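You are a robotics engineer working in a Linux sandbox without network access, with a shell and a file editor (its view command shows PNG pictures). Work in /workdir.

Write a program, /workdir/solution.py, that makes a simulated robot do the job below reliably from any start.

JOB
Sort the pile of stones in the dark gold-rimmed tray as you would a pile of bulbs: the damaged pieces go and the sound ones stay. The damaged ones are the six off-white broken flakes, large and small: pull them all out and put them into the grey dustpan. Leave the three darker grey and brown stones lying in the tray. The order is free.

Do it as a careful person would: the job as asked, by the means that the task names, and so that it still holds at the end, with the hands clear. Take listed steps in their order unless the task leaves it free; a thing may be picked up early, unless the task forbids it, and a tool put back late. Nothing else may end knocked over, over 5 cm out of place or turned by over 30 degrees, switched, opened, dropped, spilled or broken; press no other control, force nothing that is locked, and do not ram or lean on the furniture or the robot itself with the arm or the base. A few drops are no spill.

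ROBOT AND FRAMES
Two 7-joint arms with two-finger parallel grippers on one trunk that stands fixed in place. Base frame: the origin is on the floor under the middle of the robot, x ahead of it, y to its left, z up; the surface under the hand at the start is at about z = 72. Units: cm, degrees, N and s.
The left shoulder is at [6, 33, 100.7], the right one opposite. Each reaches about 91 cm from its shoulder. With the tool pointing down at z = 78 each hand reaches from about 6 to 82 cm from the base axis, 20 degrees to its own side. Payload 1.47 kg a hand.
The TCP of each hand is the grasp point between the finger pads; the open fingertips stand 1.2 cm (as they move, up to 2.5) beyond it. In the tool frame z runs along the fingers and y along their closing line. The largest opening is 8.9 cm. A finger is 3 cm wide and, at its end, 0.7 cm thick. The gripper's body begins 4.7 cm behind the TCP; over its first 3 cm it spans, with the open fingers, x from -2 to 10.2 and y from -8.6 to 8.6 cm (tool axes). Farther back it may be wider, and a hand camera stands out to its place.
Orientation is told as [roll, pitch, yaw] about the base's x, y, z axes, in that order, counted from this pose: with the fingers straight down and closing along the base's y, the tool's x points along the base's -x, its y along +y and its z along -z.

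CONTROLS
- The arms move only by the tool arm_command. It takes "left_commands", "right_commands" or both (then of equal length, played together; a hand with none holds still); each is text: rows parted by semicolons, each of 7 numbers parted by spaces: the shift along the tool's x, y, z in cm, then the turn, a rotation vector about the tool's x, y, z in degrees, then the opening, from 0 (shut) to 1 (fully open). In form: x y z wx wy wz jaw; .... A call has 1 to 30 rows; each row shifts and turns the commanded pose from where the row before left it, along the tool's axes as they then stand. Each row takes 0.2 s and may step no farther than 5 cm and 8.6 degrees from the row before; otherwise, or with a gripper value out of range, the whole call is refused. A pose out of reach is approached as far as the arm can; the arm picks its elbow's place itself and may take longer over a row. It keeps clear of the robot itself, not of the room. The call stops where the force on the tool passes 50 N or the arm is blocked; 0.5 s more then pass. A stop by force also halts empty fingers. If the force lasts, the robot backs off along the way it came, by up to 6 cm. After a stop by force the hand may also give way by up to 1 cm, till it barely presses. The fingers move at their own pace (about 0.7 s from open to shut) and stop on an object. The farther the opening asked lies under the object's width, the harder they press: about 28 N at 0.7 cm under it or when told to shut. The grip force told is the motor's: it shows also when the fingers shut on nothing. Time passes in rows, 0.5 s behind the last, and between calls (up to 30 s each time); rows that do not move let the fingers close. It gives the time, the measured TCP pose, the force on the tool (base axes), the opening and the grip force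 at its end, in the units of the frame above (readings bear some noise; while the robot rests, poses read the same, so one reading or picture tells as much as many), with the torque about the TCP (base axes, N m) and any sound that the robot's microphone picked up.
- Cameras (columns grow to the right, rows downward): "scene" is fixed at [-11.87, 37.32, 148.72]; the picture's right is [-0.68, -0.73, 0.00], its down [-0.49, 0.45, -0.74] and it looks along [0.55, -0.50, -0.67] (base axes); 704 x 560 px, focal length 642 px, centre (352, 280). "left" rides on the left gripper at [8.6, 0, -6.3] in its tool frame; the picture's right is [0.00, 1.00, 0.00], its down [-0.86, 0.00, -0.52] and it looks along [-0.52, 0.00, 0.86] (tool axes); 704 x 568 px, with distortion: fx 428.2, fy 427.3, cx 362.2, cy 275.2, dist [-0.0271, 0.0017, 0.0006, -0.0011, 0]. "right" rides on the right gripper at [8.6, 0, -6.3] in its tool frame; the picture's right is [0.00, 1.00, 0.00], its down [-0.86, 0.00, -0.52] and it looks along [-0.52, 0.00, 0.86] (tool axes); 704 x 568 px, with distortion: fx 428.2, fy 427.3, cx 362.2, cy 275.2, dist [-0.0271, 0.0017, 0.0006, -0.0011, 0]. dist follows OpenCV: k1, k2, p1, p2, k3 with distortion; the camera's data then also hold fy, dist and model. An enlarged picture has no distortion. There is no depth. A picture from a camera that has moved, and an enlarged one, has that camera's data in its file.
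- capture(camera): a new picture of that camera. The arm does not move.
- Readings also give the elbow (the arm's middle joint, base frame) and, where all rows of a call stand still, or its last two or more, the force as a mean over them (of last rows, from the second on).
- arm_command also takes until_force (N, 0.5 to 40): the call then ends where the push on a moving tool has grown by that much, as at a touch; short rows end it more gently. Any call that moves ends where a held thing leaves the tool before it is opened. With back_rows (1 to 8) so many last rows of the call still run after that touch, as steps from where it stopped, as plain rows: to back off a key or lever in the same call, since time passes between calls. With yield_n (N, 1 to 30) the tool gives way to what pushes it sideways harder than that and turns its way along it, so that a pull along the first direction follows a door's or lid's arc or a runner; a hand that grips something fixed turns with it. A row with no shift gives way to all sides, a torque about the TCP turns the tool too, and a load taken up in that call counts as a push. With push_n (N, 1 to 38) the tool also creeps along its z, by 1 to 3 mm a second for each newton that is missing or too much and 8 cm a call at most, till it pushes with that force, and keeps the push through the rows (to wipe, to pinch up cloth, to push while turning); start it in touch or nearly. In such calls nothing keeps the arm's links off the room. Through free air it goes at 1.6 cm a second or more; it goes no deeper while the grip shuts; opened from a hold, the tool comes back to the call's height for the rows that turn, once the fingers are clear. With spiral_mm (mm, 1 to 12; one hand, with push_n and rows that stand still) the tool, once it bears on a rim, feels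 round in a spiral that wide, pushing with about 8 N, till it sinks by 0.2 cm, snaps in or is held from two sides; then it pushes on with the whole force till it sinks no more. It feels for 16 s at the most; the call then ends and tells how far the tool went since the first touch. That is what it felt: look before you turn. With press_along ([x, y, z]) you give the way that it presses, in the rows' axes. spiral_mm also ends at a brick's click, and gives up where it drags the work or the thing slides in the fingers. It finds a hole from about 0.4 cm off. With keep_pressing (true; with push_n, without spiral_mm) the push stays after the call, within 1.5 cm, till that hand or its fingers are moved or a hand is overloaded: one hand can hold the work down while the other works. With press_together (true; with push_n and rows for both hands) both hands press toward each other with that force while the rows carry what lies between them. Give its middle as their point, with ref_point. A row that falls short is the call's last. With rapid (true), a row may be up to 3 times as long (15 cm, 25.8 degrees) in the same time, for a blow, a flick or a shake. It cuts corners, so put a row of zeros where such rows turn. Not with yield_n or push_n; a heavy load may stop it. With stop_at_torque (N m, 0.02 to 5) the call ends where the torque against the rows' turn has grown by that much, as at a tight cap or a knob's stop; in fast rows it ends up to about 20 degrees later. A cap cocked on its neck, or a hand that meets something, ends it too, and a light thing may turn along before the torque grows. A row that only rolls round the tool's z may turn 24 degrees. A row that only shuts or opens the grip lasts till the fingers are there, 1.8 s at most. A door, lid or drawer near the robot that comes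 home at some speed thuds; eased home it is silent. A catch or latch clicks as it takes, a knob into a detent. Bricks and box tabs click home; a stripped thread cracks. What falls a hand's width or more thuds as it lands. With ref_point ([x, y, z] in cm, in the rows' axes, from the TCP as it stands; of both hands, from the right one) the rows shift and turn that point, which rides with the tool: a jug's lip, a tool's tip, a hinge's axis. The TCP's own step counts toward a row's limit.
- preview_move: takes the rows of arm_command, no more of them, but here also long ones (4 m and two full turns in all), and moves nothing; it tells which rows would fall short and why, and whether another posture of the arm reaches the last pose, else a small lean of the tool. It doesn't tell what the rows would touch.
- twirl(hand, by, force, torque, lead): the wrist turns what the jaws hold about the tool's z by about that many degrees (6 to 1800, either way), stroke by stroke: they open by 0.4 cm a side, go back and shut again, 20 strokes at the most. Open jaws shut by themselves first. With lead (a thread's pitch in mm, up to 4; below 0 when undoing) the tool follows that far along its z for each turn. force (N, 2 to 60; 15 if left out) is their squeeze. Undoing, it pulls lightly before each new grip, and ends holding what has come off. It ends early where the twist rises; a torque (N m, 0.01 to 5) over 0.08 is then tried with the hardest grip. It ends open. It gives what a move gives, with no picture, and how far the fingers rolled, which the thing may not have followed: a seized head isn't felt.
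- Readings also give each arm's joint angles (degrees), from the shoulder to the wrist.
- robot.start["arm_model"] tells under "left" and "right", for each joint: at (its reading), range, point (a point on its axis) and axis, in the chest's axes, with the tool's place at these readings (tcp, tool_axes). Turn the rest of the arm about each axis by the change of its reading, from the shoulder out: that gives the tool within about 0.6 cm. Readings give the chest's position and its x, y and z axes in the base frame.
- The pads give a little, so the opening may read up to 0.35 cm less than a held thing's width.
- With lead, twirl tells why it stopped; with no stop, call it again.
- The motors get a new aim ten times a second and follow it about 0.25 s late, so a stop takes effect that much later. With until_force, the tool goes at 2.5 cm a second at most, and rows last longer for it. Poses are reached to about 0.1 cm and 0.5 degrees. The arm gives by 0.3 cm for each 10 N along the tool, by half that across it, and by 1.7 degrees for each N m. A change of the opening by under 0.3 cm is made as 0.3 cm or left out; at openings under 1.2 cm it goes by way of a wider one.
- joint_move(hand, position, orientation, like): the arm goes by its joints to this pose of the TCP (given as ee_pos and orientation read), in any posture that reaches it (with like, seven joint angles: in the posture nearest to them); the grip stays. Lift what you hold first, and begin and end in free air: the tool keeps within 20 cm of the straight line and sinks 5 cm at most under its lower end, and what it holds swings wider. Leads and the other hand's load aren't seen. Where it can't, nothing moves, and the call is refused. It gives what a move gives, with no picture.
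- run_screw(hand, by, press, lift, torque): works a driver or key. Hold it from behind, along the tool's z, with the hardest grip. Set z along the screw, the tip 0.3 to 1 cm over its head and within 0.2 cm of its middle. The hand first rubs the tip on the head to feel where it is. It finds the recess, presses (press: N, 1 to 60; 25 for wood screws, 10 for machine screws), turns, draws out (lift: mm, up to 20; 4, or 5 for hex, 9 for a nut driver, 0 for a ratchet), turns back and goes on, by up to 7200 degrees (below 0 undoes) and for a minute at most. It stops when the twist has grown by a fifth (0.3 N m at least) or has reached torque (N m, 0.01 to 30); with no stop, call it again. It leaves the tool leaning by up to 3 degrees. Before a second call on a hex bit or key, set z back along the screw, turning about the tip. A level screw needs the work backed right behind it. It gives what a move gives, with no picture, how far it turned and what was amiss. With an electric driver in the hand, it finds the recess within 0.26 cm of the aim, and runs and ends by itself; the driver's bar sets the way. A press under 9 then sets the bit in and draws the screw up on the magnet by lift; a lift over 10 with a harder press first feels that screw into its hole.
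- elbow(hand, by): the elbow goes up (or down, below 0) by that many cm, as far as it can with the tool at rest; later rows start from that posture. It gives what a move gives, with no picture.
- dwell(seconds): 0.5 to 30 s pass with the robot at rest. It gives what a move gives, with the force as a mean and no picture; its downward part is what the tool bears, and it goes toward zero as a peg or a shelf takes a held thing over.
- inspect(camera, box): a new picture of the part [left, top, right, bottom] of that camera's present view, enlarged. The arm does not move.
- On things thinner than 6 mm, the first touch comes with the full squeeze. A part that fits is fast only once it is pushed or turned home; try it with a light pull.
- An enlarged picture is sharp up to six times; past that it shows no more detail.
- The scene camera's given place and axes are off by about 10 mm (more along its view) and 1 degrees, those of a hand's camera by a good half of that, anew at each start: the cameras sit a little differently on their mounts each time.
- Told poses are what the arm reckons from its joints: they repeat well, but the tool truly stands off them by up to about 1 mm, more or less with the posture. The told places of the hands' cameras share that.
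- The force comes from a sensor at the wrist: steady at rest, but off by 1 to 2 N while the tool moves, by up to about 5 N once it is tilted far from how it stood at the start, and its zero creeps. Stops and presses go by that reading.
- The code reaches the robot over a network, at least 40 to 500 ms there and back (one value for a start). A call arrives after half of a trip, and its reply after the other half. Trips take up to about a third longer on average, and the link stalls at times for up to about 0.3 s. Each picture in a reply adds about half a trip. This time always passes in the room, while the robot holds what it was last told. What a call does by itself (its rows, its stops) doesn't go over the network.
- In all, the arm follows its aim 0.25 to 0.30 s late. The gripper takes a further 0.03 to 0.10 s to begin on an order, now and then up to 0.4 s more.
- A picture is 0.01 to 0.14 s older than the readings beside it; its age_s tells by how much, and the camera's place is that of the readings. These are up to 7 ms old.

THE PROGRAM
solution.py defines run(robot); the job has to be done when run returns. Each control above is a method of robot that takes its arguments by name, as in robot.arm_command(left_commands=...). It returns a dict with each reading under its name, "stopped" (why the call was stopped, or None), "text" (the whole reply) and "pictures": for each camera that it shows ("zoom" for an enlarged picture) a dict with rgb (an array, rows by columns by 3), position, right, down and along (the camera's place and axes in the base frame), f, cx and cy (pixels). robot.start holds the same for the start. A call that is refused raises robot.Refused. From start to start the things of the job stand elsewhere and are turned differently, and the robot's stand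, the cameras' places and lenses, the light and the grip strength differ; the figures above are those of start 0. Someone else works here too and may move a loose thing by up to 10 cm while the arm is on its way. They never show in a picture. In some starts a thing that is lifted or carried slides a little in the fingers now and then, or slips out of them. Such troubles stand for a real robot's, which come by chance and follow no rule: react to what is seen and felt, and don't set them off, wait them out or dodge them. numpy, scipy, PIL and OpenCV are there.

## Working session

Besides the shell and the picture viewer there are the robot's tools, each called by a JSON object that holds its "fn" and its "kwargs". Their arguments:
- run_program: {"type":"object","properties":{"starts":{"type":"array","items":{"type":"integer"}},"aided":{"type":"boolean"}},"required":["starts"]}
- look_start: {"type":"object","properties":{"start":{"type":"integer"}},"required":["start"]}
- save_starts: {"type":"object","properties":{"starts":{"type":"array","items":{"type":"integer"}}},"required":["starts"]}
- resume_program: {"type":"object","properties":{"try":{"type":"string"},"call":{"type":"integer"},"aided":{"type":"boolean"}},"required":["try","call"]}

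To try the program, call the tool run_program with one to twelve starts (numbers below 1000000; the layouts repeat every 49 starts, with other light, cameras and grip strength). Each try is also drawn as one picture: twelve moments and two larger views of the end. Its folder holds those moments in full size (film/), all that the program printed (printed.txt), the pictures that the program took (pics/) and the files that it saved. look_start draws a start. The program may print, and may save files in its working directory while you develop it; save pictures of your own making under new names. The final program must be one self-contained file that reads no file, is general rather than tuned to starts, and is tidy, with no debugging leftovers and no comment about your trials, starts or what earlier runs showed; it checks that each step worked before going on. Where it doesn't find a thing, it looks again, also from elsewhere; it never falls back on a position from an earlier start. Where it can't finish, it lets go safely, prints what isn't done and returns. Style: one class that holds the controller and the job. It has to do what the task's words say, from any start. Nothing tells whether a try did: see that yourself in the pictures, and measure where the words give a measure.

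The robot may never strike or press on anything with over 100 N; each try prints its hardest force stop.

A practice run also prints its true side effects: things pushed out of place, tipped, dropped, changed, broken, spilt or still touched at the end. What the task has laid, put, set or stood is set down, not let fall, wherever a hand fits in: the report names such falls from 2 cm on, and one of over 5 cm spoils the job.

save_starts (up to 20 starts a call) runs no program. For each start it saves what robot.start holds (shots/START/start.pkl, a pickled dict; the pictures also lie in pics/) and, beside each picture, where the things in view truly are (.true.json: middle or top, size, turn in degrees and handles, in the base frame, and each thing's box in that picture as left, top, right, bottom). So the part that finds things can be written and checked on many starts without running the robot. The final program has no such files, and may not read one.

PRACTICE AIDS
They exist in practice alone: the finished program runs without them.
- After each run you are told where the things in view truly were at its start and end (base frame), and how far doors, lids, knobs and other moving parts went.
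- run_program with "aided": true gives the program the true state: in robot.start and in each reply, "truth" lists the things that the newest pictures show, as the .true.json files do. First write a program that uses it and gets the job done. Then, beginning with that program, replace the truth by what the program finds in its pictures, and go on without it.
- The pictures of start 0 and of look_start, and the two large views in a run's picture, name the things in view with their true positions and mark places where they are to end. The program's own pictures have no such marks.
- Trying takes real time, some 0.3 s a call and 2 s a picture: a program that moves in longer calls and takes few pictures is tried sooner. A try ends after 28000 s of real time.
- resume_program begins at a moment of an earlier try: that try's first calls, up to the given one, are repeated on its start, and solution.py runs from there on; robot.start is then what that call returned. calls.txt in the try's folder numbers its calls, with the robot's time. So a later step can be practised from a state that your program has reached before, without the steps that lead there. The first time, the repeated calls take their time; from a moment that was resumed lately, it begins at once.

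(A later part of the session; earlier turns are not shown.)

View /workdir/dev/m.png

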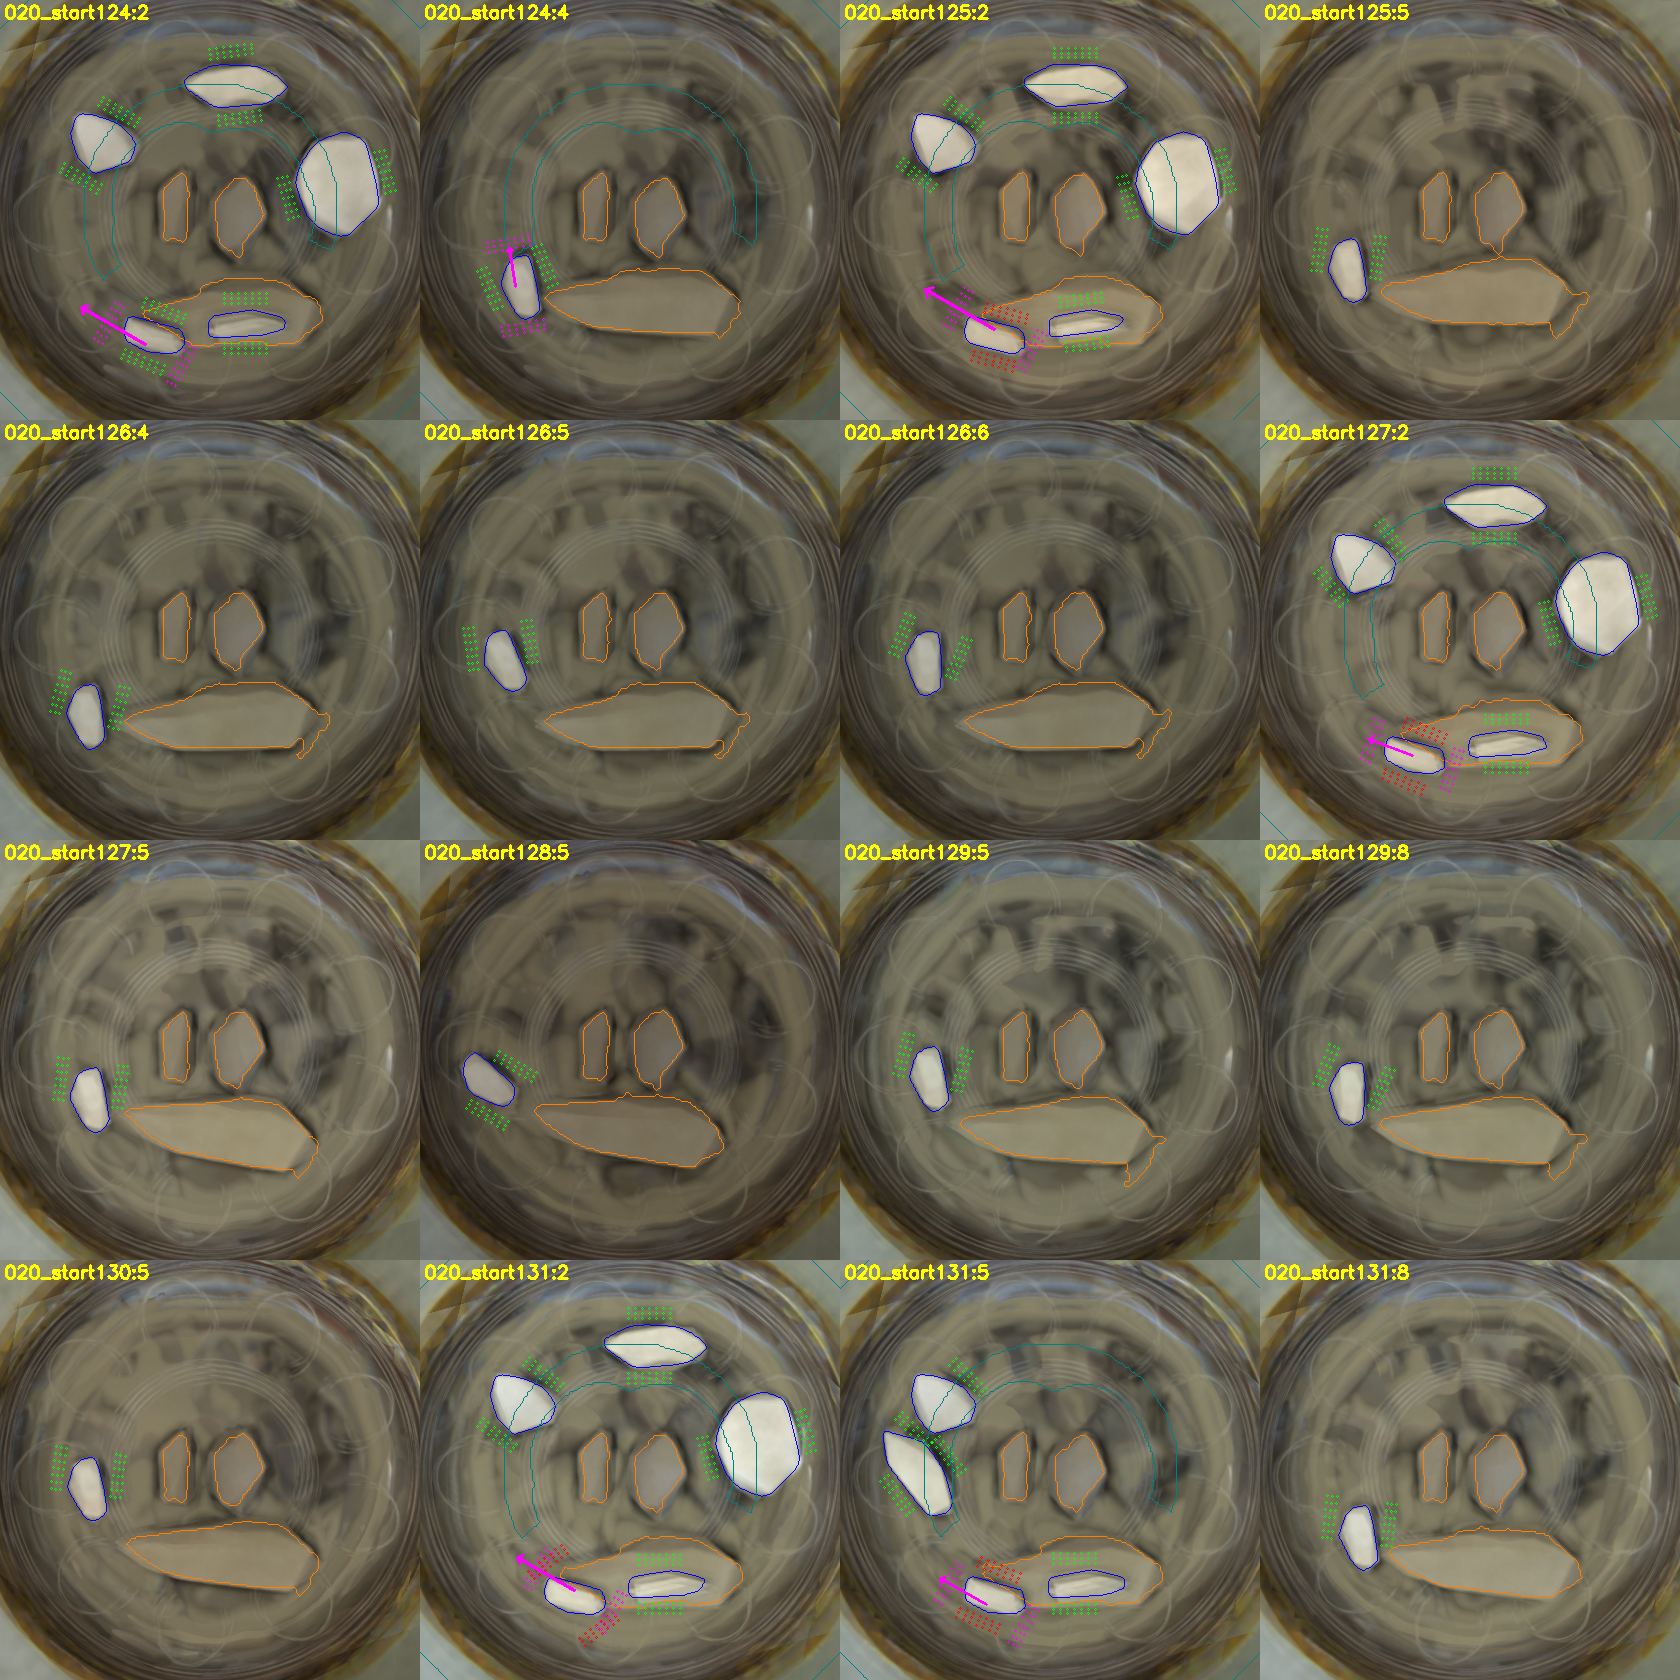

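```bash
cd /workdir; wc dev/main.py; sed -n 1,420p dev/main.py
```

```text
  996  6195 50510 dev/main.py
"""Move the six off-white flakes from the gold-rimmed tray into the dustpan.

Lengths are cm in the base frame. A pose of the hand is (x, y, z, yaw, lean x, lean y), the lean
being the horizontal part of the tool's backward direction per unit of height. A place of the
tray or the pan is (x, y, yaw). A flake is its girdle: the closed 3-D line round its widest part.
"""
from itertools import product
from types import SimpleNamespace

import cv2
import numpy as np
from scipy import ndimage
from scipy.optimize import least_squares
from scipy.spatial import ConvexHull, cKDTree
from scipy.spatial.transform import Rotation

FLAKES = 6
SMALLEST, LARGEST = 3.0, 60.0             # area of a flake's outline
CELL = 0.125                              # of the maps
TABLE = 72.0
CARRY = TABLE + 5.3                       # underside of a carried flake: over rim and pan walls
TRAVEL = TABLE + 18.0

SHOULDER = np.array([6.0, -33.0, 100.7])
ARM, HAND, WRIST_OFFSET = 63.0, 24.7, 7.6
MAX_GAP, FINGER_WIDTH, FINGER_THICKNESS = 8.89, 3.0, 0.7
LEAST_BITE, FULL_BITE = 0.15, 0.6         # depth of the fingertips under a girdle
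GOOD_GRIP, NO_WAY = 0.25, -5.0            # scores of plans
PROPPED, PERCHED = 1.2, 1.7               # mean height of a girdle when a flake leans or lies on a stone
ALL_SIDES, OTHER_SIDES = (-150, -90, -30, 30, 90, 150), (-160, -115, -60, 0, 60, 120)
LEFT_REST = (27.0, 49.0, 112.0, 0.0, 0.0, 0.0)

# The tray's inside: radius against height over the table.
TRAY_R = (10.3, 11.15, 12.2, 12.7, 13.2, 13.65, 14.13, 16.1)
TRAY_H = (1.1, 1.27, 1.47, 1.59, 1.81, 2.16, 2.61, 4.2)
TRAY_FLOOR = TABLE + TRAY_H[0]
RING_RADIUS, RING_SPACING = 7.79, 0.41
# The pan, from the middle of its floor, with x toward the lip.
PAN_HALF, LIP_END, HANDLE_END = np.array([8.5, 12.0]), 12.8, -21.0
PAN_FLOOR, PAN_WALL, HANDLE_TOP = 0.3, 4.6, 6.4


# ---------------------------------------------------------------- geometry

def turn(yaw):
    cos, sin = np.cos(np.radians(yaw)), np.sin(np.radians(yaw))
    return np.array([[cos, -sin, 0], [sin, cos, 0], [0, 0, 1]])


def circle(count):
    angle = np.arange(count) * 2 * np.pi / count
    return np.c_[np.cos(angle), np.sin(angle)]


def lattice(*axes):
    return np.stack(np.meshgrid(*axes, indexing="ij"), -1)


def at_height(xy, z):
    return np.concatenate([xy, np.full(xy.shape[:-1] + (1,), z)], -1)


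def to_base(place, xy):
    return xy @ turn(place[2])[:2, :2].T + place[:2]


def to_local(place, xy):
    return (xy - place[:2]) @ turn(place[2])[:2, :2]


def bearing(point):
    """Direction from the right shoulder to a point, in degrees."""
    return np.degrees(np.arctan2(point[1] - SHOULDER[1], point[0] - SHOULDER[0]))


def wrist_yaw(yaw, point, period):
    """The equivalent yaw that lies nearest to the middle of the right wrist's range."""
    middle = bearing(point) - 180
    return middle + (yaw - middle + period / 2) % period - period / 2


def tilt(lean):
    size = np.hypot(*lean) + 1e-12
    return Rotation.from_rotvec(np.array([-lean[1], lean[0], 0]) * np.arctan(size) / size).as_matrix()


def tool_axes(pose):
    return tilt(pose[4:]) @ turn(pose[3]) @ np.diag([-1.0, 1.0, -1.0])


def backed(pose, length):
    """The pose drawn back along the fingers."""
    return np.r_[pose[:3] - length * tool_axes(pose)[:, 2], pose[3:]]


def in_reach(position, lean):
    """Whether the right hand can be at a position with a lean (or with each of many)."""
    back = at_height(lean, 1.0)
    back /= np.linalg.norm(back, axis=-1, keepdims=True)
    span = position + HAND * back - SHOULDER
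    return np.hypot(np.linalg.norm(np.cross(span, back), axis=-1) - WRIST_OFFSET, (span * back).sum(-1)) < ARM


def tip_length(gap):
    """How far the fingertips stand beyond the TCP; they swing on an arc."""
    return np.sqrt(5.5 ** 2 - (gap / 2 - 0.93) ** 2) - 2.95


def finger_points(gap, margin=0.0):
    """Points on the ends and the sloping backs of both fingers: the tool's x and y, and the height over the tips."""
    half, thick = FINGER_WIDTH / 2 + margin, FINGER_THICKNESS + margin
    profile = ((0, 0), (thick / 2, 0), (thick, 0), (thick + 0.9, 2.0), (thick + 1.8, 4.0))
    return np.array([(x, side * (gap / 2 + y), height)
                     for x in np.linspace(-half, half, 7) for side in (-1, 1) for y, height in profile])


def pan_height(xy):
    """The height of the pan over the table, at points in its own frame."""
    x, y = xy[..., 0], np.abs(xy[..., 1])
    body = (x > -PAN_HALF[0] - 0.8) & (x < LIP_END) & (y < PAN_HALF[1] + 0.6)
    wall = (x < -PAN_HALF[0] + 0.4) | (y > PAN_HALF[1] - 0.4)
    handle = (x > HANDLE_END - 0.5) & (x < -PAN_HALF[0]) & (y < 1.6)
    return np.where(body, np.where(wall, np.interp(x, (-5, LIP_END), (PAN_WALL, 1)), PAN_FLOOR), HANDLE_TOP * handle)


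def distance(flake, place):
    return np.linalg.norm(flake[:, :2].mean(0) - place[:2])


def outside(polygon, xy):
    """Signed distance of points from the sides of a polygon's convex hull."""
    sides = ConvexHull(polygon[:, :2]).equations
    return (xy @ sides[:, :2].T + sides[:, 2]).max(-1)


# ---------------------------------------------------------------- pictures

def make_view(picture, mount):
    """A picture with its lens, its usable pixels and a (shared) correction of its camera's mount."""
    rgb = cv2.GaussianBlur(picture["rgb"].astype(np.float32), (0, 0), 0.7)
    usable = np.zeros(rgb.shape[:2], np.float32)
    usable[2:-2, 2:-2] = 1
    lens = np.array([[picture["f"], 0, picture["cx"]],
                     [0, picture.get("fy", picture["f"]), picture["cy"]], [0, 0, 1.0]])
    return SimpleNamespace(
        rgb=rgb, usable=usable, lens=lens, dist=np.array(picture.get("dist", np.zeros(5)), float),
        position=np.array(picture["position"]), mount=mount, shadow=lambda xy: 0,
        axes=np.stack([picture["right"], picture["down"], picture["along"]], 1))


def project(view, points, mount=None):
    mount = view.mount if mount is None else mount
    local = ((points - view.position) @ view.axes - mount[:3]) @ Rotation.from_rotvec(mount[3:]).as_matrix()
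    x, y = (local[..., i] / np.maximum(local[..., 2], 3.0) for i in (0, 1))
    k1, k2, p1, p2, k3 = view.dist
    r = np.minimum(x * x + y * y, 3)
    gain = 1 + r * (k1 + r * (k2 + r * k3))
    x, y = x * gain + 2 * p1 * x * y + p2 * (r + 2 * x * x), y * gain + p1 * (r + 2 * y * y) + 2 * p2 * x * y
    return np.stack([x, y], -1) * view.lens.diagonal()[:2] + view.lens[:2, 2]


def sample(image, pixels):
    """An image's values at any array of pixels; zero outside it."""
    count = pixels.size // 2
    values = cv2.remap(image, np.resize(np.float32(pixels), (count // 512 + 1, 512, 2)), None, cv2.INTER_LINEAR)
    return np.concatenate(values)[:count].reshape(pixels.shape[:-1] + image.shape[2:])


def in_sight(view, points):
    """Whether points fall on usable pixels and are not behind a wall or a rim."""
    return (sample(view.usable, project(view, points)) > 0.99) & (points[..., 2] > view.shadow(points[..., :2]))


def cover(view, points):
    """Mask of the pixels that the convex hull of some points covers."""
    mask = np.zeros(view.usable.shape, np.uint8)
    pixels = np.rint(project(view, points)).astype(np.int32)
    return cv2.fillConvexPoly(mask, cv2.convexHull(pixels), 1) > 0


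# ---------------------------------------------------------------- finding the tray and the pan

BRIGHTER, WARMER = 0, 1


def tray_pattern(blur):
    """Contrasts that mark the tray: (height, kind, full contrast, weight, points, than points)."""
    ring, rim, top = circle(36), TRAY_R[-1] - 0.05, TRAY_H[-1] - 0.1
    return [(top, WARMER, 0.25, 1.0, ring * (rim - min(blur, 0.5)), ring * (rim + blur)),
            (top, WARMER, 0.25, 0.5, ring * (rim - 0.45), ring * (rim - 1.8)),
            (top, BRIGHTER, 0.5, 0.5, ring * (rim + 1.5), ring * (rim - 1.8))]


def pan_pattern(blur):
    """Contrasts that mark the pan: its dark lip, and its cold grey body and handle."""
    def across(x):
        return np.c_[np.full(10, x), np.linspace(-10.5, 10.5, 10)]

    def sides(xs, y):
        return lattice(xs, (-y, y)).reshape(-1, 2)

    front, side = PAN_HALF
    lip, body, handle = (9.6, 10.6, 11.6), (-4.0, 1.0, 6.0), (-19.0, -15.5, -12.0)
    return [(PAN_FLOOR, BRIGHTER, 0.5, 1.0, across(LIP_END + blur), across(LIP_END - blur)),
            (PAN_FLOOR, BRIGHTER, 0.5, 1.0, across(front - blur), across(front + blur)),
            (PAN_FLOOR, BRIGHTER, 0.5, 1.0, sides(lip, side + blur), sides(lip, side - blur)),
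            (PAN_FLOOR, WARMER, 0.1, 0.7, across(LIP_END + 2), across(front - 1)),
            (PAN_FLOOR, WARMER, 0.1, 0.5, across(LIP_END + 2), across(lip[1])),
            (PAN_WALL, WARMER, 0.1, 0.7, sides(body, side + 3), sides(body, side - 1.5)),
            (PAN_WALL, WARMER, 0.1, 0.5, sides(handle, 3.0), sides(handle, 0.0))]


def match(views, pattern, middle, span, step, yaws):
    """The place near middle where the views show the pattern best, and its score (1 at most)."""
    pad, count = int(22 / step), [int(s / step) for s in span]
    plane = lattice(*[middle[i] + step * np.arange(-count[i] - pad, count[i] + pad + 1) for i in (0, 1)])
    layers = {}
    for height in {contrast[0] for contrast in pattern}:
        pixels = [project(view, at_height(plane, TABLE + height)) for view in views]
        level = np.log(np.array([sample(view.rgb, p) for view, p in zip(views, pixels)]) + 8)
        seen = np.array([sample(view.usable, p) for view, p in zip(views, pixels)])
        layers[height] = np.array([level[..., 1], level[..., 0] - level[..., 2], seen])
    results = []
    for yaw in yaws:
        score = 0
        for height, kind, full, weight, *points in pattern:
            total = number = 0
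            for pair in zip(*[np.rint(p @ turn(yaw)[:2, :2].T / step).astype(int) + pad for p in points]):
                a, b = (layers[height][..., i:i + 2 * count[0] + 1, j:j + 2 * count[1] + 1] for i, j in pair)
                seen = a[2] * b[2] > 0.99
                total += (np.tanh(1.5 * (a[kind] - b[kind]) / full) * seen).sum(0)
                number += seen.sum(0)
            score += weight * total / np.maximum(number, 0.8 * len(points[0]))
        i, j = np.unravel_index(score.argmax(), score.shape)
        results.append((np.r_[plane[i + pad, j + pad], yaw], score[i, j] / sum(c[3] for c in pattern)))
    return max(results, key=lambda result: result[1])


def locate(views, pattern, middle=(52, 0), span=(30, 62)):
    """Match a pattern coarsely over a stretch of the table, then finely."""
    turns = pattern is pan_pattern
    place, score = match(views, pattern(1.2), middle, span, 1.0 if turns else 0.5, range(0, 360, 8) if turns else [0])
    fine = place[2] + np.arange(-6, 7, 1.5) if turns else [0]
    return match(views, pattern(0.5 if turns else 0.25), place, (2, 2), 0.25 if turns else 0.1, fine)[0], score


def floor_rings(view, tray, step=0.05):
    """Pixels of twelve points on the outermost of the rings painted on the tray's floor."""
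    span = np.arange(-220, 221) * step
    grey = np.log(sample(view.rgb.mean(2), project(view, at_height(lattice(span, span) + tray[:2], TRAY_FLOOR))) + 10)
    lines = (cv2.GaussianBlur(grey, (0, 0), 1) - cv2.GaussianBlur(grey, (0, 0), 2.5)).clip(-0.02, 0.02)
    radius = np.linalg.norm(lattice(span[50:-50], span[50:-50]), axis=-1)
    fits = []
    for scale in np.arange(0.95, 1.05, 0.004):
        phase = (RING_RADIUS - radius / scale) / RING_SPACING
        rings = np.cos(2 * np.pi * phase) * (np.abs(phase - 1.5) < 2)
        _, score, _, (j, i) = cv2.minMaxLoc(cv2.matchTemplate(lines, np.float32(rings), cv2.TM_CCORR))
        fits.append((score, scale, (i - 50) * step, (j - 50) * step))
    _, scale, *shift = max(fits)
    return project(view, at_height(tray[:2] + shift + scale * RING_RADIUS * circle(12), TRAY_FLOOR))


def calibrate(views, tray):
    """The camera's mount correction and the tray's middle with which all views agree on the rings."""
    seen = [floor_rings(view, tray) for view in views]

    def misfit(x):
        ring = at_height(x[6:] + RING_RADIUS * circle(12), TRAY_FLOOR)
        errors = [(project(view, ring, x[:6]) - pixels).ravel() for view, pixels in zip(views, seen)]
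        return np.concatenate(errors + [x[:3] / 0.4, x[3:6] / 0.007])

    best = least_squares(misfit, np.r_[np.zeros(6), tray[:2]], loss="soft_l1", x_scale="jac").x
    return best[:6], best[6:]


# ---------------------------------------------------------------- finding flakes

def against_table(view, tray):
    """A view's colours as multiples of the colour of the table round the tray."""
    around = at_height(np.array([tray[:2] + radius * circle(90) for radius in (18, 19, 20, 21)]), TABLE + 4)
    pixels = project(view, around)
    return view.rgb / np.median(sample(view.rgb, pixels)[sample(view.usable, pixels) > 0.99], 0)


def paleness_in_tray(view, colours):
    """The blue level, in which flakes stand out most from the tray, with glare and gold put down."""
    blue = colours[..., 2]
    coldness = blue / (colours[..., 0] + 0.01)
    foreign = (blue > 2.1) | (coldness < 0.75) | ((coldness > 1.12) & (view.rgb[..., 0] < 245))
    return np.where(foreign, np.minimum(blue, 0.9), blue)


def tone_of(view, blur):
    """The lightness, pinkness and warmth of each pixel."""
    level = np.log(cv2.GaussianBlur(view.rgb, (0, 0), blur) + 4)
    return level @ np.float32([(0, 1, 0), (1, -1.4, 0.4), (1, 0, -1)]).T


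def paleness_outside(view, table, pan):
    """How much lighter, pinker and (in the pan) warmer each pixel is than its surroundings."""
    tone, pale = tone_of(view, 0.8), np.zeros_like(view.usable)
    for region, weights in ((table, (6.5, 50, 0)), (pan, (6.5, 20, 12))):
        coarse, plain = tone[4::8, 4::8], (region & (view.usable > 0))[4::8, 4::8]
        if plain.any():
            plain &= (np.abs(coarse - np.percentile(coarse[plain], 60, 0)) < (0.5, 0.06, 0.3)).all(-1)
            nearest = ndimage.distance_transform_edt(~plain, return_distances=False, return_indices=True)
            excess = tone - cv2.resize(ndimage.median_filter(coarse[tuple(nearest)], (23, 23, 1)), pale.shape[::-1])
            pale[region] = ((excess @ weights).clip(0, 3) * (excess[..., 1] < 0.08))[region]
    return pale


def gather(views, images, space):
    """What each view's image shows at the points of a space, and where it shows anything."""
    values = [sample(image, project(view, space)) for view, image in zip(views, images)]
    return np.array(values), np.array([in_sight(view, space) for view in views])


def matt_ground(views, colours, space):
    """Where something lies in the tray: unlike the mirror under it, it looks alike from all sides."""
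    values, seen = gather(views, [np.log(image + 0.08) for image in colours], space)
    count, seen = seen.sum(0), seen[..., None]
    error = values - (values * seen).sum(0) / np.float32(np.maximum(count, 1))[..., None]
    alike = (count == count.max()) & (np.ptp(error[..., 1], axis=0) < 0.3)
    error = (error - np.median(error[:, alike], 1)[:, None, None, None]) * seen
    spread = np.ptp(error[..., 1], axis=0) + 2 * np.ptp(error[..., 0] - error[..., 2], axis=0)
    spread = np.where(count > 2, spread * np.interp(count, (3, 4, 6), (1.7, 1.3, 1)), 0.5)
    return ndimage.gaussian_filter(spread, (0.7, 0.7, 0)).min(2) < 0.33


def disc(radius):
    span = np.arange(-int(radius / CELL), int(radius / CELL) + 1) * CELL
    return np.linalg.norm(lattice(span, span), axis=-1) <= radius


def stone_cells(matt, plan, flakes):
    """The cells under the stones: broad matt patches, which go on convexly beneath flakes."""
    hidden = np.any([outside(flake[::3], plan) < 0.5 for flake in flakes], 0)
    matt = ndimage.binary_opening(ndimage.binary_closing(matt, disc(0.2)), disc(0.25))
    labels, count = ndimage.label(ndimage.binary_opening(matt, disc(0.75)))
    stones = np.zeros_like(matt)
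    for i in range(count):
        patch = ndimage.binary_dilation(labels == i + 1, iterations=12, mask=matt)
        stones |= patch | (hidden & (outside(plan[patch], plan) < 0))
    return stones


def area(points):
    return cv2.contourArea(cv2.convexHull(np.float32(points[:, :2])))


def parted(body):
    """A body cut into convex pieces, since flakes that touch are seen as one."""
    plan = np.unique(body[:, :2], axis=0)
    best, cut = 0.85 * area(plan), None
    for direction in circle(24)[:12]:
        extent = plan @ direction
        for limit in np.percentile(extent, np.arange(12, 90, 4)):
            sizes = area(plan[extent <= limit]), area(plan[extent >= limit])
            if sum(sizes) < best and min(sizes) > SMALLEST:
                best, cut = sum(sizes), body[:, :2] @ direction < limit
    return [body] if cut is None else parted(body[cut]) + parted(body[~cut])


def pale_bodies(views, maps, space, possible, level):
    """Clumps of those points of a space that look pale in every view."""
    values, seen = gather(views, maps, space)
    values = np.sort(np.where(seen, values, np.inf), 0)
    solid = possible & np.isfinite(values[2]) & (values[0] + values[1] > 2 * level)
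    labels, count = ndimage.label(ndimage.binary_opening(solid, np.ones((3, 3, 2))))
    bodies = [space[labels == i + 1] for i in range(count)]
    return [part for body in bodies if area(body) > SMALLEST / 2 for part in parted(body)]


def silhouette(view, pale, body):
    """Pixels of the pale patch that a body lies in, or None where it is largely out of view."""
    seen = in_sight(view, body)
    if seen.mean() < 0.6:
        return None
    core = cover(view, body[seen])
    scale = view.lens[0, 0] / ((body.mean(0) - view.position) @ view.axes[:, 2])
    away = cv2.distanceTransform(np.uint8(~core), cv2.DIST_L2, 3) / scale
    level = np.median(pale[core])
    around = pale[(away > 0.3) & (away < 0.8) & (pale < 0.75 * level)]
    ground = np.percentile(around, 80) if len(around) else 0.6 * level
    patch = (pale > max(0.75 * ground + 0.25 * level, 0.55 * level)) & (away < 0.9)
    labels, _ = ndimage.label(cv2.morphologyEx(np.uint8(patch), cv2.MORPH_OPEN, np.ones((3, 3))))
    votes = np.bincount(labels[core], minlength=2)[1:]
    return np.argwhere(labels == votes.argmax() + 1)[:, ::-1] if votes.any() else None


def girdle(views, maps, body):
    """Carve a body by its silhouettes and trace the widest line round it."""
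    space = lattice(*[np.arange(low - 0.8, high + 0.8, 0.08) for low, high in zip(body.min(0), body.max(0))])
    space = space.reshape(-1, 3)
    space = space[np.sum([in_sight(view, space) for view in views], 0) > 2]
    for view, pale in zip(views, maps):
        patch = silhouette(view, pale, body)
        if patch is not None:
            mask = cv2.fillConvexPoly(np.zeros_like(pale), cv2.convexHull(patch.astype(np.int32)), 1)
            space = space[(sample(mask, np.rint(project(view, space))) > 0) | ~in_sight(view, space)]
    if len(space) < len(body):
        space = body
    sights = np.array([body.mean(0) - view.position for view in views])
    sights = -sights[:, :2] / sights[:, 2:]
    corners = []
    for direction in circle(36):
        extent = space[:, :2] @ direction
        slanted = extent + space[:, 2] * min(0.25, (sights @ direction).max() - 0.15)
        corner = space[extent > extent.max() - 0.06, :2].mean(0) + 0.12 * direction
        corners.append(np.r_[corner, space[slanted > slanted.max() - 0.06, 2].mean()])
    corners = np.array(corners + corners[:1])
    length = np.r_[0, np.cumsum(np.linalg.norm(np.diff(corners[:, :2], axis=0), axis=1))]
    return np.array([np.interp(np.arange(0, length[-1], 0.1), length, c) for c in corners.T]).T


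def still_shows(view, flake):
    """Whether a view has an even patch with a distinct edge where a flake was measured."""
    outward = np.cross(np.roll(flake, -3, 0) - np.roll(flake, 3, 0), (0, 0, 1))
    outward /= np.linalg.norm(outward, axis=1, keepdims=True)
    inner, outer = (np.log(sample(view.rgb.mean(2), project(view, flake + d * outward)) + 5) for d in (-0.45, 0.4))
```

```bash
cd /workdir; sed -n 420,720p dev/main.py
```

```text
    inner, outer = (np.log(sample(view.rgb.mean(2), project(view, flake + d * outward)) + 5) for d in (-0.45, 0.4))
    return np.mean((np.abs(inner - np.median(inner)) < 0.3) & (np.abs(inner - outer) > 0.1)) > 0.72


def lies_on_table(views, flake, floor):
    """Whether a pale patch has a distinct edge and table all round it, unlike a stain or the table's bevel."""
    middle = flake.mean(0)
    ring = middle + at_height(4.5 * circle(36), 0)
    tones = [tone_of(view, 2.5) for view in views]
    own = np.median(gather(views, tones, (flake + middle) / 2)[0], 1)
    lighter, pinker, _ = np.median(gather(views, tones, ring)[0] - own[:, None], 0).T
    bare = floor(ring[:, None, :2] + 1.5 * circle(8)).max(1) == TABLE
    foreign = np.mean(bare & ((lighter < -0.8) | (pinker > 0.02)))
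    return foreign < 0.15 and sum(still_shows(view, flake) for view in views) > 1


# ---------------------------------------------------------------- planning

def doubt(failures, middle, yaw):
    """What it counts against a way of touching a flake that much the same has failed there before."""
    return sum(0.25 * np.cos(np.radians(yaw - place[2])) ** 8
               for place in failures if np.linalg.norm(middle[:2] - place[:2]) < 1.0)


def contacts(local, offset):
    """Where pads that close along y meet a flake, and how badly (radians) its sides slant there."""
    across = np.abs(local[:, 0] - offset) - FINGER_WIDTH / 2
    points, spans, slant = [], [], 0.0
    for side in (-1, 1):
        extent = side * local[:, 1]
        farthest = extent[across < -0.2].max()
        touching = local[(across < -0.2) & (extent > farthest - 0.12)]
        points.append([touching[:, 0].mean(), side * farthest, touching[:, 2].mean()])
        spans.append(touching[:, 0])
        slant += (extent[across < 0.3].max() - farthest) / 0.5
    shear = max(0, spans[0].min() - spans[1].max(), spans[1].min() - spans[0].max())
    return np.array(points), slant + shear / (points[1][1] - points[0][1] + 0.5)


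def plan_grip(flake, ground, misses=()):
    """The best way to take a flake: across it, on sides that face each other, the tips well under its girdle."""
    middle = np.r_[flake[:, :2].mean(0), 0]
    narrowest = np.ptp(flake[:, :2] @ circle(48).T, axis=0).min()
    leans = lattice(*[np.linspace(-0.3, 0.3, 19)] * 2).reshape(-1, 2)
    beyond = ~in_reach(flake.mean(0) + 8 * at_height(leans, 1.0), leans)
    best = SimpleNamespace(score=NO_WAY)
    for yaw in wrist_yaw(np.arange(0, 180, 7.5), middle, 180):
        local, slopes = (flake - middle) @ turn(yaw), leans @ turn(yaw)[:2, :2]
        for offset in np.linspace(-1.2, 1.2, 7):
            points, slant = contacts(local, offset)
            width = points[1, 1] - points[0, 1]
            cost = (np.interp(width / narrowest, (1.05, 1.3, 2, 4), (0, 0.3, 0.5, 1.5)) + 0.4 * slant
                    + 0.08 * abs(points[:, 0].mean()) + 0.05 * abs(offset) + doubt(misses, middle, yaw))
            if width > MAX_GAP - 0.7 or FULL_BITE - cost < best.score:
                continue
            centre = np.array([offset, points[:, 1].mean()])
            place = np.r_[to_base(np.r_[middle[:2], yaw], centre), yaw]
            fingers = finger_points(width + 0.4, 0.1)
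            lowest = (ground(to_base(place, fingers[:, :2])) - fingers[:, 2] + slopes @ fingers[:, :2].T).max(1)
            holds = points[:, 2] + slopes @ (points[:, :2] - centre).T
            bite = holds.min(1) - lowest
            score = (np.minimum(bite, FULL_BITE) - 0.4 * np.ptp(holds, axis=1) - np.abs(slopes) @ (1.0, 0.5)
                     - cost + 2 * NO_WAY * (beyond | (bite < LEAST_BITE)))
            i = score.argmax()
            if score[i] > best.score:
                best = SimpleNamespace(score=score[i], level=np.r_[place[:2], holds[i].mean(), yaw, leans[i]],
                                       opening=min(width + 0.5 + 0.4 * width / narrowest, MAX_GAP), width=width)
    return best


def way_out(height):
    """For each cell of a height map, the length of the way round stones and walls to open, level floor."""
    level = height - cv2.erode(height, np.uint8(disc(2.0))) < 0.4
    room = ndimage.distance_transform_edt(level) * CELL
    toll = 2 * CELL * np.interp(room, (0, 1.0), (4, 1))
    length = np.where(room > 3.4, 0, 99.0)
    for _ in range(100):
        length = np.minimum(length, cv2.erode(length, np.uint8(disc(2.3 * CELL))) + toll)
    return length


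def plan_rake(flake, floor, ground, remaining, tried):
    """The stroke of one finger that takes a hemmed-in or propped-up flake farthest on its way out."""
    middle, edge = flake[:, :2].mean(0), flake[::3, :2]
    best = SimpleNamespace(score=NO_WAY)
    for heading, offset in product(range(0, 360, 10), np.linspace(-0.8, 0.8, 5)):
        yaw, axes = wrist_yaw(heading + 90, middle, 180), turn(heading - 90)
        local, ahead = (flake - np.r_[middle, 0]) @ axes, axes[:2, 1]
        rear = contacts(local, offset)[0][0]
        opening = min(local[:, 1].max() - rear[1] + 0.9, MAX_GAP)
        centre = middle + axes[:2, :2] @ (offset, rear[1] - 0.25 + opening / 2)
        fingers = finger_points(opening)
        hind, fore = (fingers[:, 1] < 0) & (fingers[:, 2] == 0), fingers[:, 1] > 0
        for length in np.arange(1.0, 5.6, 0.5):
            steps = np.linspace(0, length, 12)[:, None, None] * ahead
            track = centre + fingers[:, :2] @ axes[:2, :2].T + steps
            bank = np.polyfit(fingers[hind, 0], floor(track[:, hind]).mean(0), 1)[0].clip(-0.2, 0.2)
            heights, floors = (surface(track) - fingers @ (bank, 0, 1) for surface in (ground, floor))
            lowest = floors[:, hind].max(1)
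            slope = max(0, (heights[:, fore].max(1) - lowest).max() + 0.2) / (opening + 2 * FINGER_THICKNESS)
            stones = np.c_[heights[:, hind].max(1) - lowest, ground(edge + steps) - floor(edge + steps)]
            climb = (stones - np.minimum.accumulate(stones)).max()
            if climb > 0.6 or slope > 0.36 or lowest[0] > rear[2] + 0.3:
                break
            start = np.r_[centre, heights[0, hind].max() + slope * opening / 2, yaw, -axes[:2, :2] @ (bank, slope)]
            gain = min(-np.diff(remaining(middle + steps[[0, -1], 0]))[0], 1.5 * length)
            chance = (1 - 0.2 * abs(rear[0]) - 0.15 * abs(rear[0] - offset) - 0.3 * stones[:, 0].mean() - 0.3 * climb
                      - 2 * doubt(tried, middle, yaw))
            if gain > 0 and gain * chance > best.score and in_reach(backed(start, 8)[:3], start[4:]):
                best = SimpleNamespace(score=gain * chance, start=start, opening=opening, way=(length + 0.25) * ahead)
    return best


class Unfinished(Exception):
    """The job cannot go on."""


class FlakeSorter:
    """Controls the right arm and does the job with it."""

    def __init__(self, robot):
        self.robot = robot
        self.state = robot.start
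        self.opening = MAX_GAP
        self.mount = np.zeros(6)
        self.tray = self.pan = None
        self.pan_in_scene = None  # where the scene camera saw the pan when the hand's camera found it, and how well
        self.flakes = []          # measured, and not in the pan
        self.laid = []            # outlines of the flakes in the pan, in its frame
        self.count = 0            # how many were put or seen there; two that touch may have one outline
        self.blocked = []         # outlines of spots in it where a flake could not be set down
        self.plan = None          # x and y of the cells of a map round the flakes
        self.stones = None        # the cells that stones lie on
        self.felt = None          # the heights at which the fingers came down on them
        self.misses = []          # places of grips that did not hold
        self.raked = []           # places of the strokes that were made
        self.gone = []            # places where a flake was not seen again from close by
        self.clues = []           # places where a flake left the fingers or was seen astray

    # ------------------------------------------------------------ moving

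    def pose(self, hand="right"):
        position = self.state[hand + "_ee_pos"]
        axes = Rotation.from_euler("xyz", self.state[hand + "_orientation"], degrees=True).as_matrix()
        lean = axes[:2, 2] / axes[2, 2]
        level = tilt(lean).T @ axes
        yaw = np.degrees(np.arctan2(level[1, 0], level[0, 0]))
        return np.r_[position, wrist_yaw(yaw, position, 360) if hand == "right" else yaw, lean]

    def gap(self):
        return self.state["right_finger_gap"]

    def holding(self):
        return self.gap() > 0.6 and self.state["right_grasp_force"] > 5

    def move(self, goal, opening=None, step=4.5, hand="right", **options):
        """Go straight to a pose, easing in and out. Tells whether the hand got there unstopped."""
        if opening is not None:
            self.opening = min(opening, MAX_GAP)
        start = self.pose(hand)
        way = goal - start
        angle = np.hypot(way[3], np.degrees(np.hypot(*way[4:])))
        count = int(max(np.linalg.norm(way[:3]) / step, angle / 7.5)) + 1
        pace = np.r_[0, np.convolve(np.ones(count), np.ones(3))]
        poses = start + np.outer(np.cumsum(pace) / pace.sum(), way)
        rows = []
        for a, b in zip(poses, poses[1:]):
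            spin = Rotation.from_matrix(tool_axes(a).T @ tool_axes(b)).as_rotvec(degrees=True)
            rows.append(" ".join(f"{v:.4f}" for v in (*(b - a)[:3] @ tool_axes(a), *spin, self.opening / MAX_GAP)))
        for first in range(0, len(rows), 30):
            self.state = self.robot.arm_command(**{hand + "_commands": ";".join(rows[first:first + 30])}, **options)
            if self.state["stopped"]:
                return False
        return np.linalg.norm((self.pose(hand) - goal)[:3]) < 0.7

    def rise(self, height, **options):
        pose = self.pose()
        return pose[2] > height - 0.3 or self.move(np.r_[pose[:2], height, pose[3:]], **options)

    def feel(self, length):
        """Advance along the fingers till they touch something; tells whether they did."""
        self.move(backed(self.pose(), -length), step=0.2, until_force=2.0)
        return bool(self.state["stopped"])

    def raise_elbow(self):
        """Bring the right arm to its elbow-up posture, in which the wrist has its whole range."""
        joints = self.state["right_joint angles"]
        if abs(joints[2]) < 30 and abs(joints[0] - bearing(self.pose())) < 25:
            return
        self.rise(TRAVEL + 6)
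        pose = self.pose()
        aim = bearing(pose)
        yaw = np.clip(pose[3], aim - 330, aim - 30)
        position = at_height(to_base(np.r_[SHOULDER[:2], aim], np.array([50.0, 0])), TRAVEL + 10)
        try:
            self.state = self.robot.joint_move(hand="right", position=position.tolist(), orientation=[0, 0, yaw],
                                               like=[aim, 6, 0, 108, 0, 66, aim - 180 - yaw])
        except self.robot.Refused:
            self.state = self.robot.elbow(hand="right", by=20)

    # ------------------------------------------------------------ looking

    def look(self):
        """A view from the right hand, without the pixels that its fingers hide."""
        view = make_view(self.robot.capture(camera="right")["pictures"]["right"], self.mount)
        pose, gap = self.pose(), self.gap()
        tip = tip_length(gap) + 0.4
        finger = np.array([(x, gap / 2 + y, z) for x in (-2.1, 2.1)
                           for y, z in ((-0.5, tip), (1.3, tip), (-0.5, -4.7), (5.5, -4.7), (3.5, tip - 4))])
        for side in (-1, 1):
            view.usable[cover(view, pose[:3] + finger * (1, side, 1) @ tool_axes(pose).T)] = 0
        return view

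    def look_scene(self):
        return make_view(self.robot.capture(camera="scene")["pictures"]["scene"], np.zeros(6))

    def look_round(self, middle, sides, height=23.0):
        """Views of a spot from several sides (degrees from the side away from the shoulder)."""
        self.rise(TRAVEL)
        self.raise_elbow()
        here = self.pose()
        views = []
        for side in sorted(sides, reverse=bool(here[3] > bearing(here) - 180)):
            yaw = bearing(middle) - 180 + side
            span = to_base(np.r_[middle[:2], yaw], np.array([7 - 0.53 * height, 0])) - SHOULDER[:2]
            outward = span / np.linalg.norm(span)
            pose = np.r_[SHOULDER[:2] + outward * np.clip(np.linalg.norm(span), 28, 72), TABLE + height, yaw, 0, 0]
            while not in_reach(pose[:3], pose[4:]):
                pose -= np.r_[0.2 * outward, 0, 0, 0.02 * outward]
            self.move(pose, None if self.holding() else MAX_GAP)
            views.append(self.look())
        return views

    def find(self, name, pattern, guess, sides, height, least):
        """The place of the tray or the pan, and views of it; looks from elsewhere where it isn't seen."""
        for attempt in range(5):
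            if guess is None:
                wide = [self.look_scene()]
                if attempt > 1:
                    wide = [self.look_round(spot, (0,), 38)[0] for spot in ((45, -42), (48, -18), (42, 8))]
                guess = locate(wide, pattern)[0]
            views = self.look_round(guess, sides, height)
            place, score = locate(views, pattern, guess, (16, 16))
            if score > least and np.linalg.norm((place - guess)[:2]) < 6:
                return place, views
            guess = place if score > least else None
        raise Unfinished(f"the {name} was not found")

    def find_pan(self):
        self.pan = self.find("dustpan", pan_pattern, self.pan, (-90, 90), 32, 0.5)[0]
        self.pan_in_scene = match([self.look_scene()], pan_pattern(1.0), self.pan, (5, 5), 0.5, self.pan[2:])

    def pan_has_moved(self):
        (place, score), views = self.pan_in_scene, [self.look_scene()]
        there, near = (match(views, pan_pattern(1.0), place, (span, span), 0.5, place[2:])[1] for span in (0.5, 11))
        return there < max(near - 0.1, 0.4 * score)

    def map_space(self, middle, bottom):
        """Begin a new map round a spot, and give the points of the space over it."""
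        span = np.arange(-15.5, 15.5, CELL)
        space = lattice(middle[0] + span, middle[1] + span, bottom + np.arange(0.1, 3.6, 0.2))
        self.plan = space[:, :, 0, :2]
        self.felt = np.zeros(space.shape[:2])
        self.stones = np.zeros(space.shape[:2], bool)
        return space

    def lookup(self, heights):
        """Heights on the map as a function of x and y."""
        image, corner = np.float32(heights.T), self.plan[0, 0]
        return lambda xy: sample(image, (xy - corner) / CELL)

    def measure(self, views, maps, space, region, level):
        """The flakes in a region of the map."""
        possible = region[..., None] & (space[..., 2] > self.floor(self.plan)[..., None])
        flakes = [girdle(views, maps, body) for body in pale_bodies(views, maps, space, possible, level)]
        for flake in flakes:
            flake[:, 2] = np.clip(self.floor(flake[:, :2]) + 0.45, flake[:, 2], flake[:, 2] + 0.4)
        return [flake for flake in flakes if SMALLEST < area(flake) < LARGEST]

    def survey_tray(self, sides=ALL_SIDES):
        """Find the tray, calibrate the hand's camera on it, and measure the flakes and stones in it."""
        self.tray, views = self.find("tray", tray_pattern, self.tray, sides, 23, 0.25)
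        self.mount[:], self.tray[:2] = calibrate(views, self.tray)
        space = self.map_space(self.tray, TRAY_FLOOR)
        inside = np.linalg.norm(self.plan - self.tray[:2], axis=-1) < 15.4
        colours = [against_table(view, self.tray) for view in views]
        maps = [paleness_in_tray(view, image) for view, image in zip(views, colours)]
        self.flakes = self.measure(views, maps, space, inside, 1.08)
        for view in views:
            for flake in self.flakes:
                view.usable[cover(view, np.r_[flake + (0, 0, 0.25), flake - (0, 0, 0.6)])] = 0
        self.stones = stone_cells(matt_ground(views, colours, space[:, :, 1:12]) & inside, self.plan, self.flakes)

    def mark_shadows(self, view):
        """Note in a view what the tray and the pan hide. Gives its pixels of the table and of the pan."""
        way = np.linspace(0, 0.22, 16)[:, None, None]
        heights = self.floor(self.plan + way[..., None] * (view.position[:2] - self.plan))
        view.shadow = self.lookup(((heights - way * view.position[2]) / (1 - way)).max(0) - 0.5)
        tray = cover(view, at_height(self.tray[:2] + (TRAY_R[-1] + 0.3) * circle(48), TABLE + TRAY_H[-1]))
        corners = to_base(self.pan, lattice((-PAN_HALF[0] - 0.4, -5, LIP_END - 0.1), (-PAN_HALF[1], PAN_HALF[1])))
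        corners = corners.reshape(-1, 2)
```

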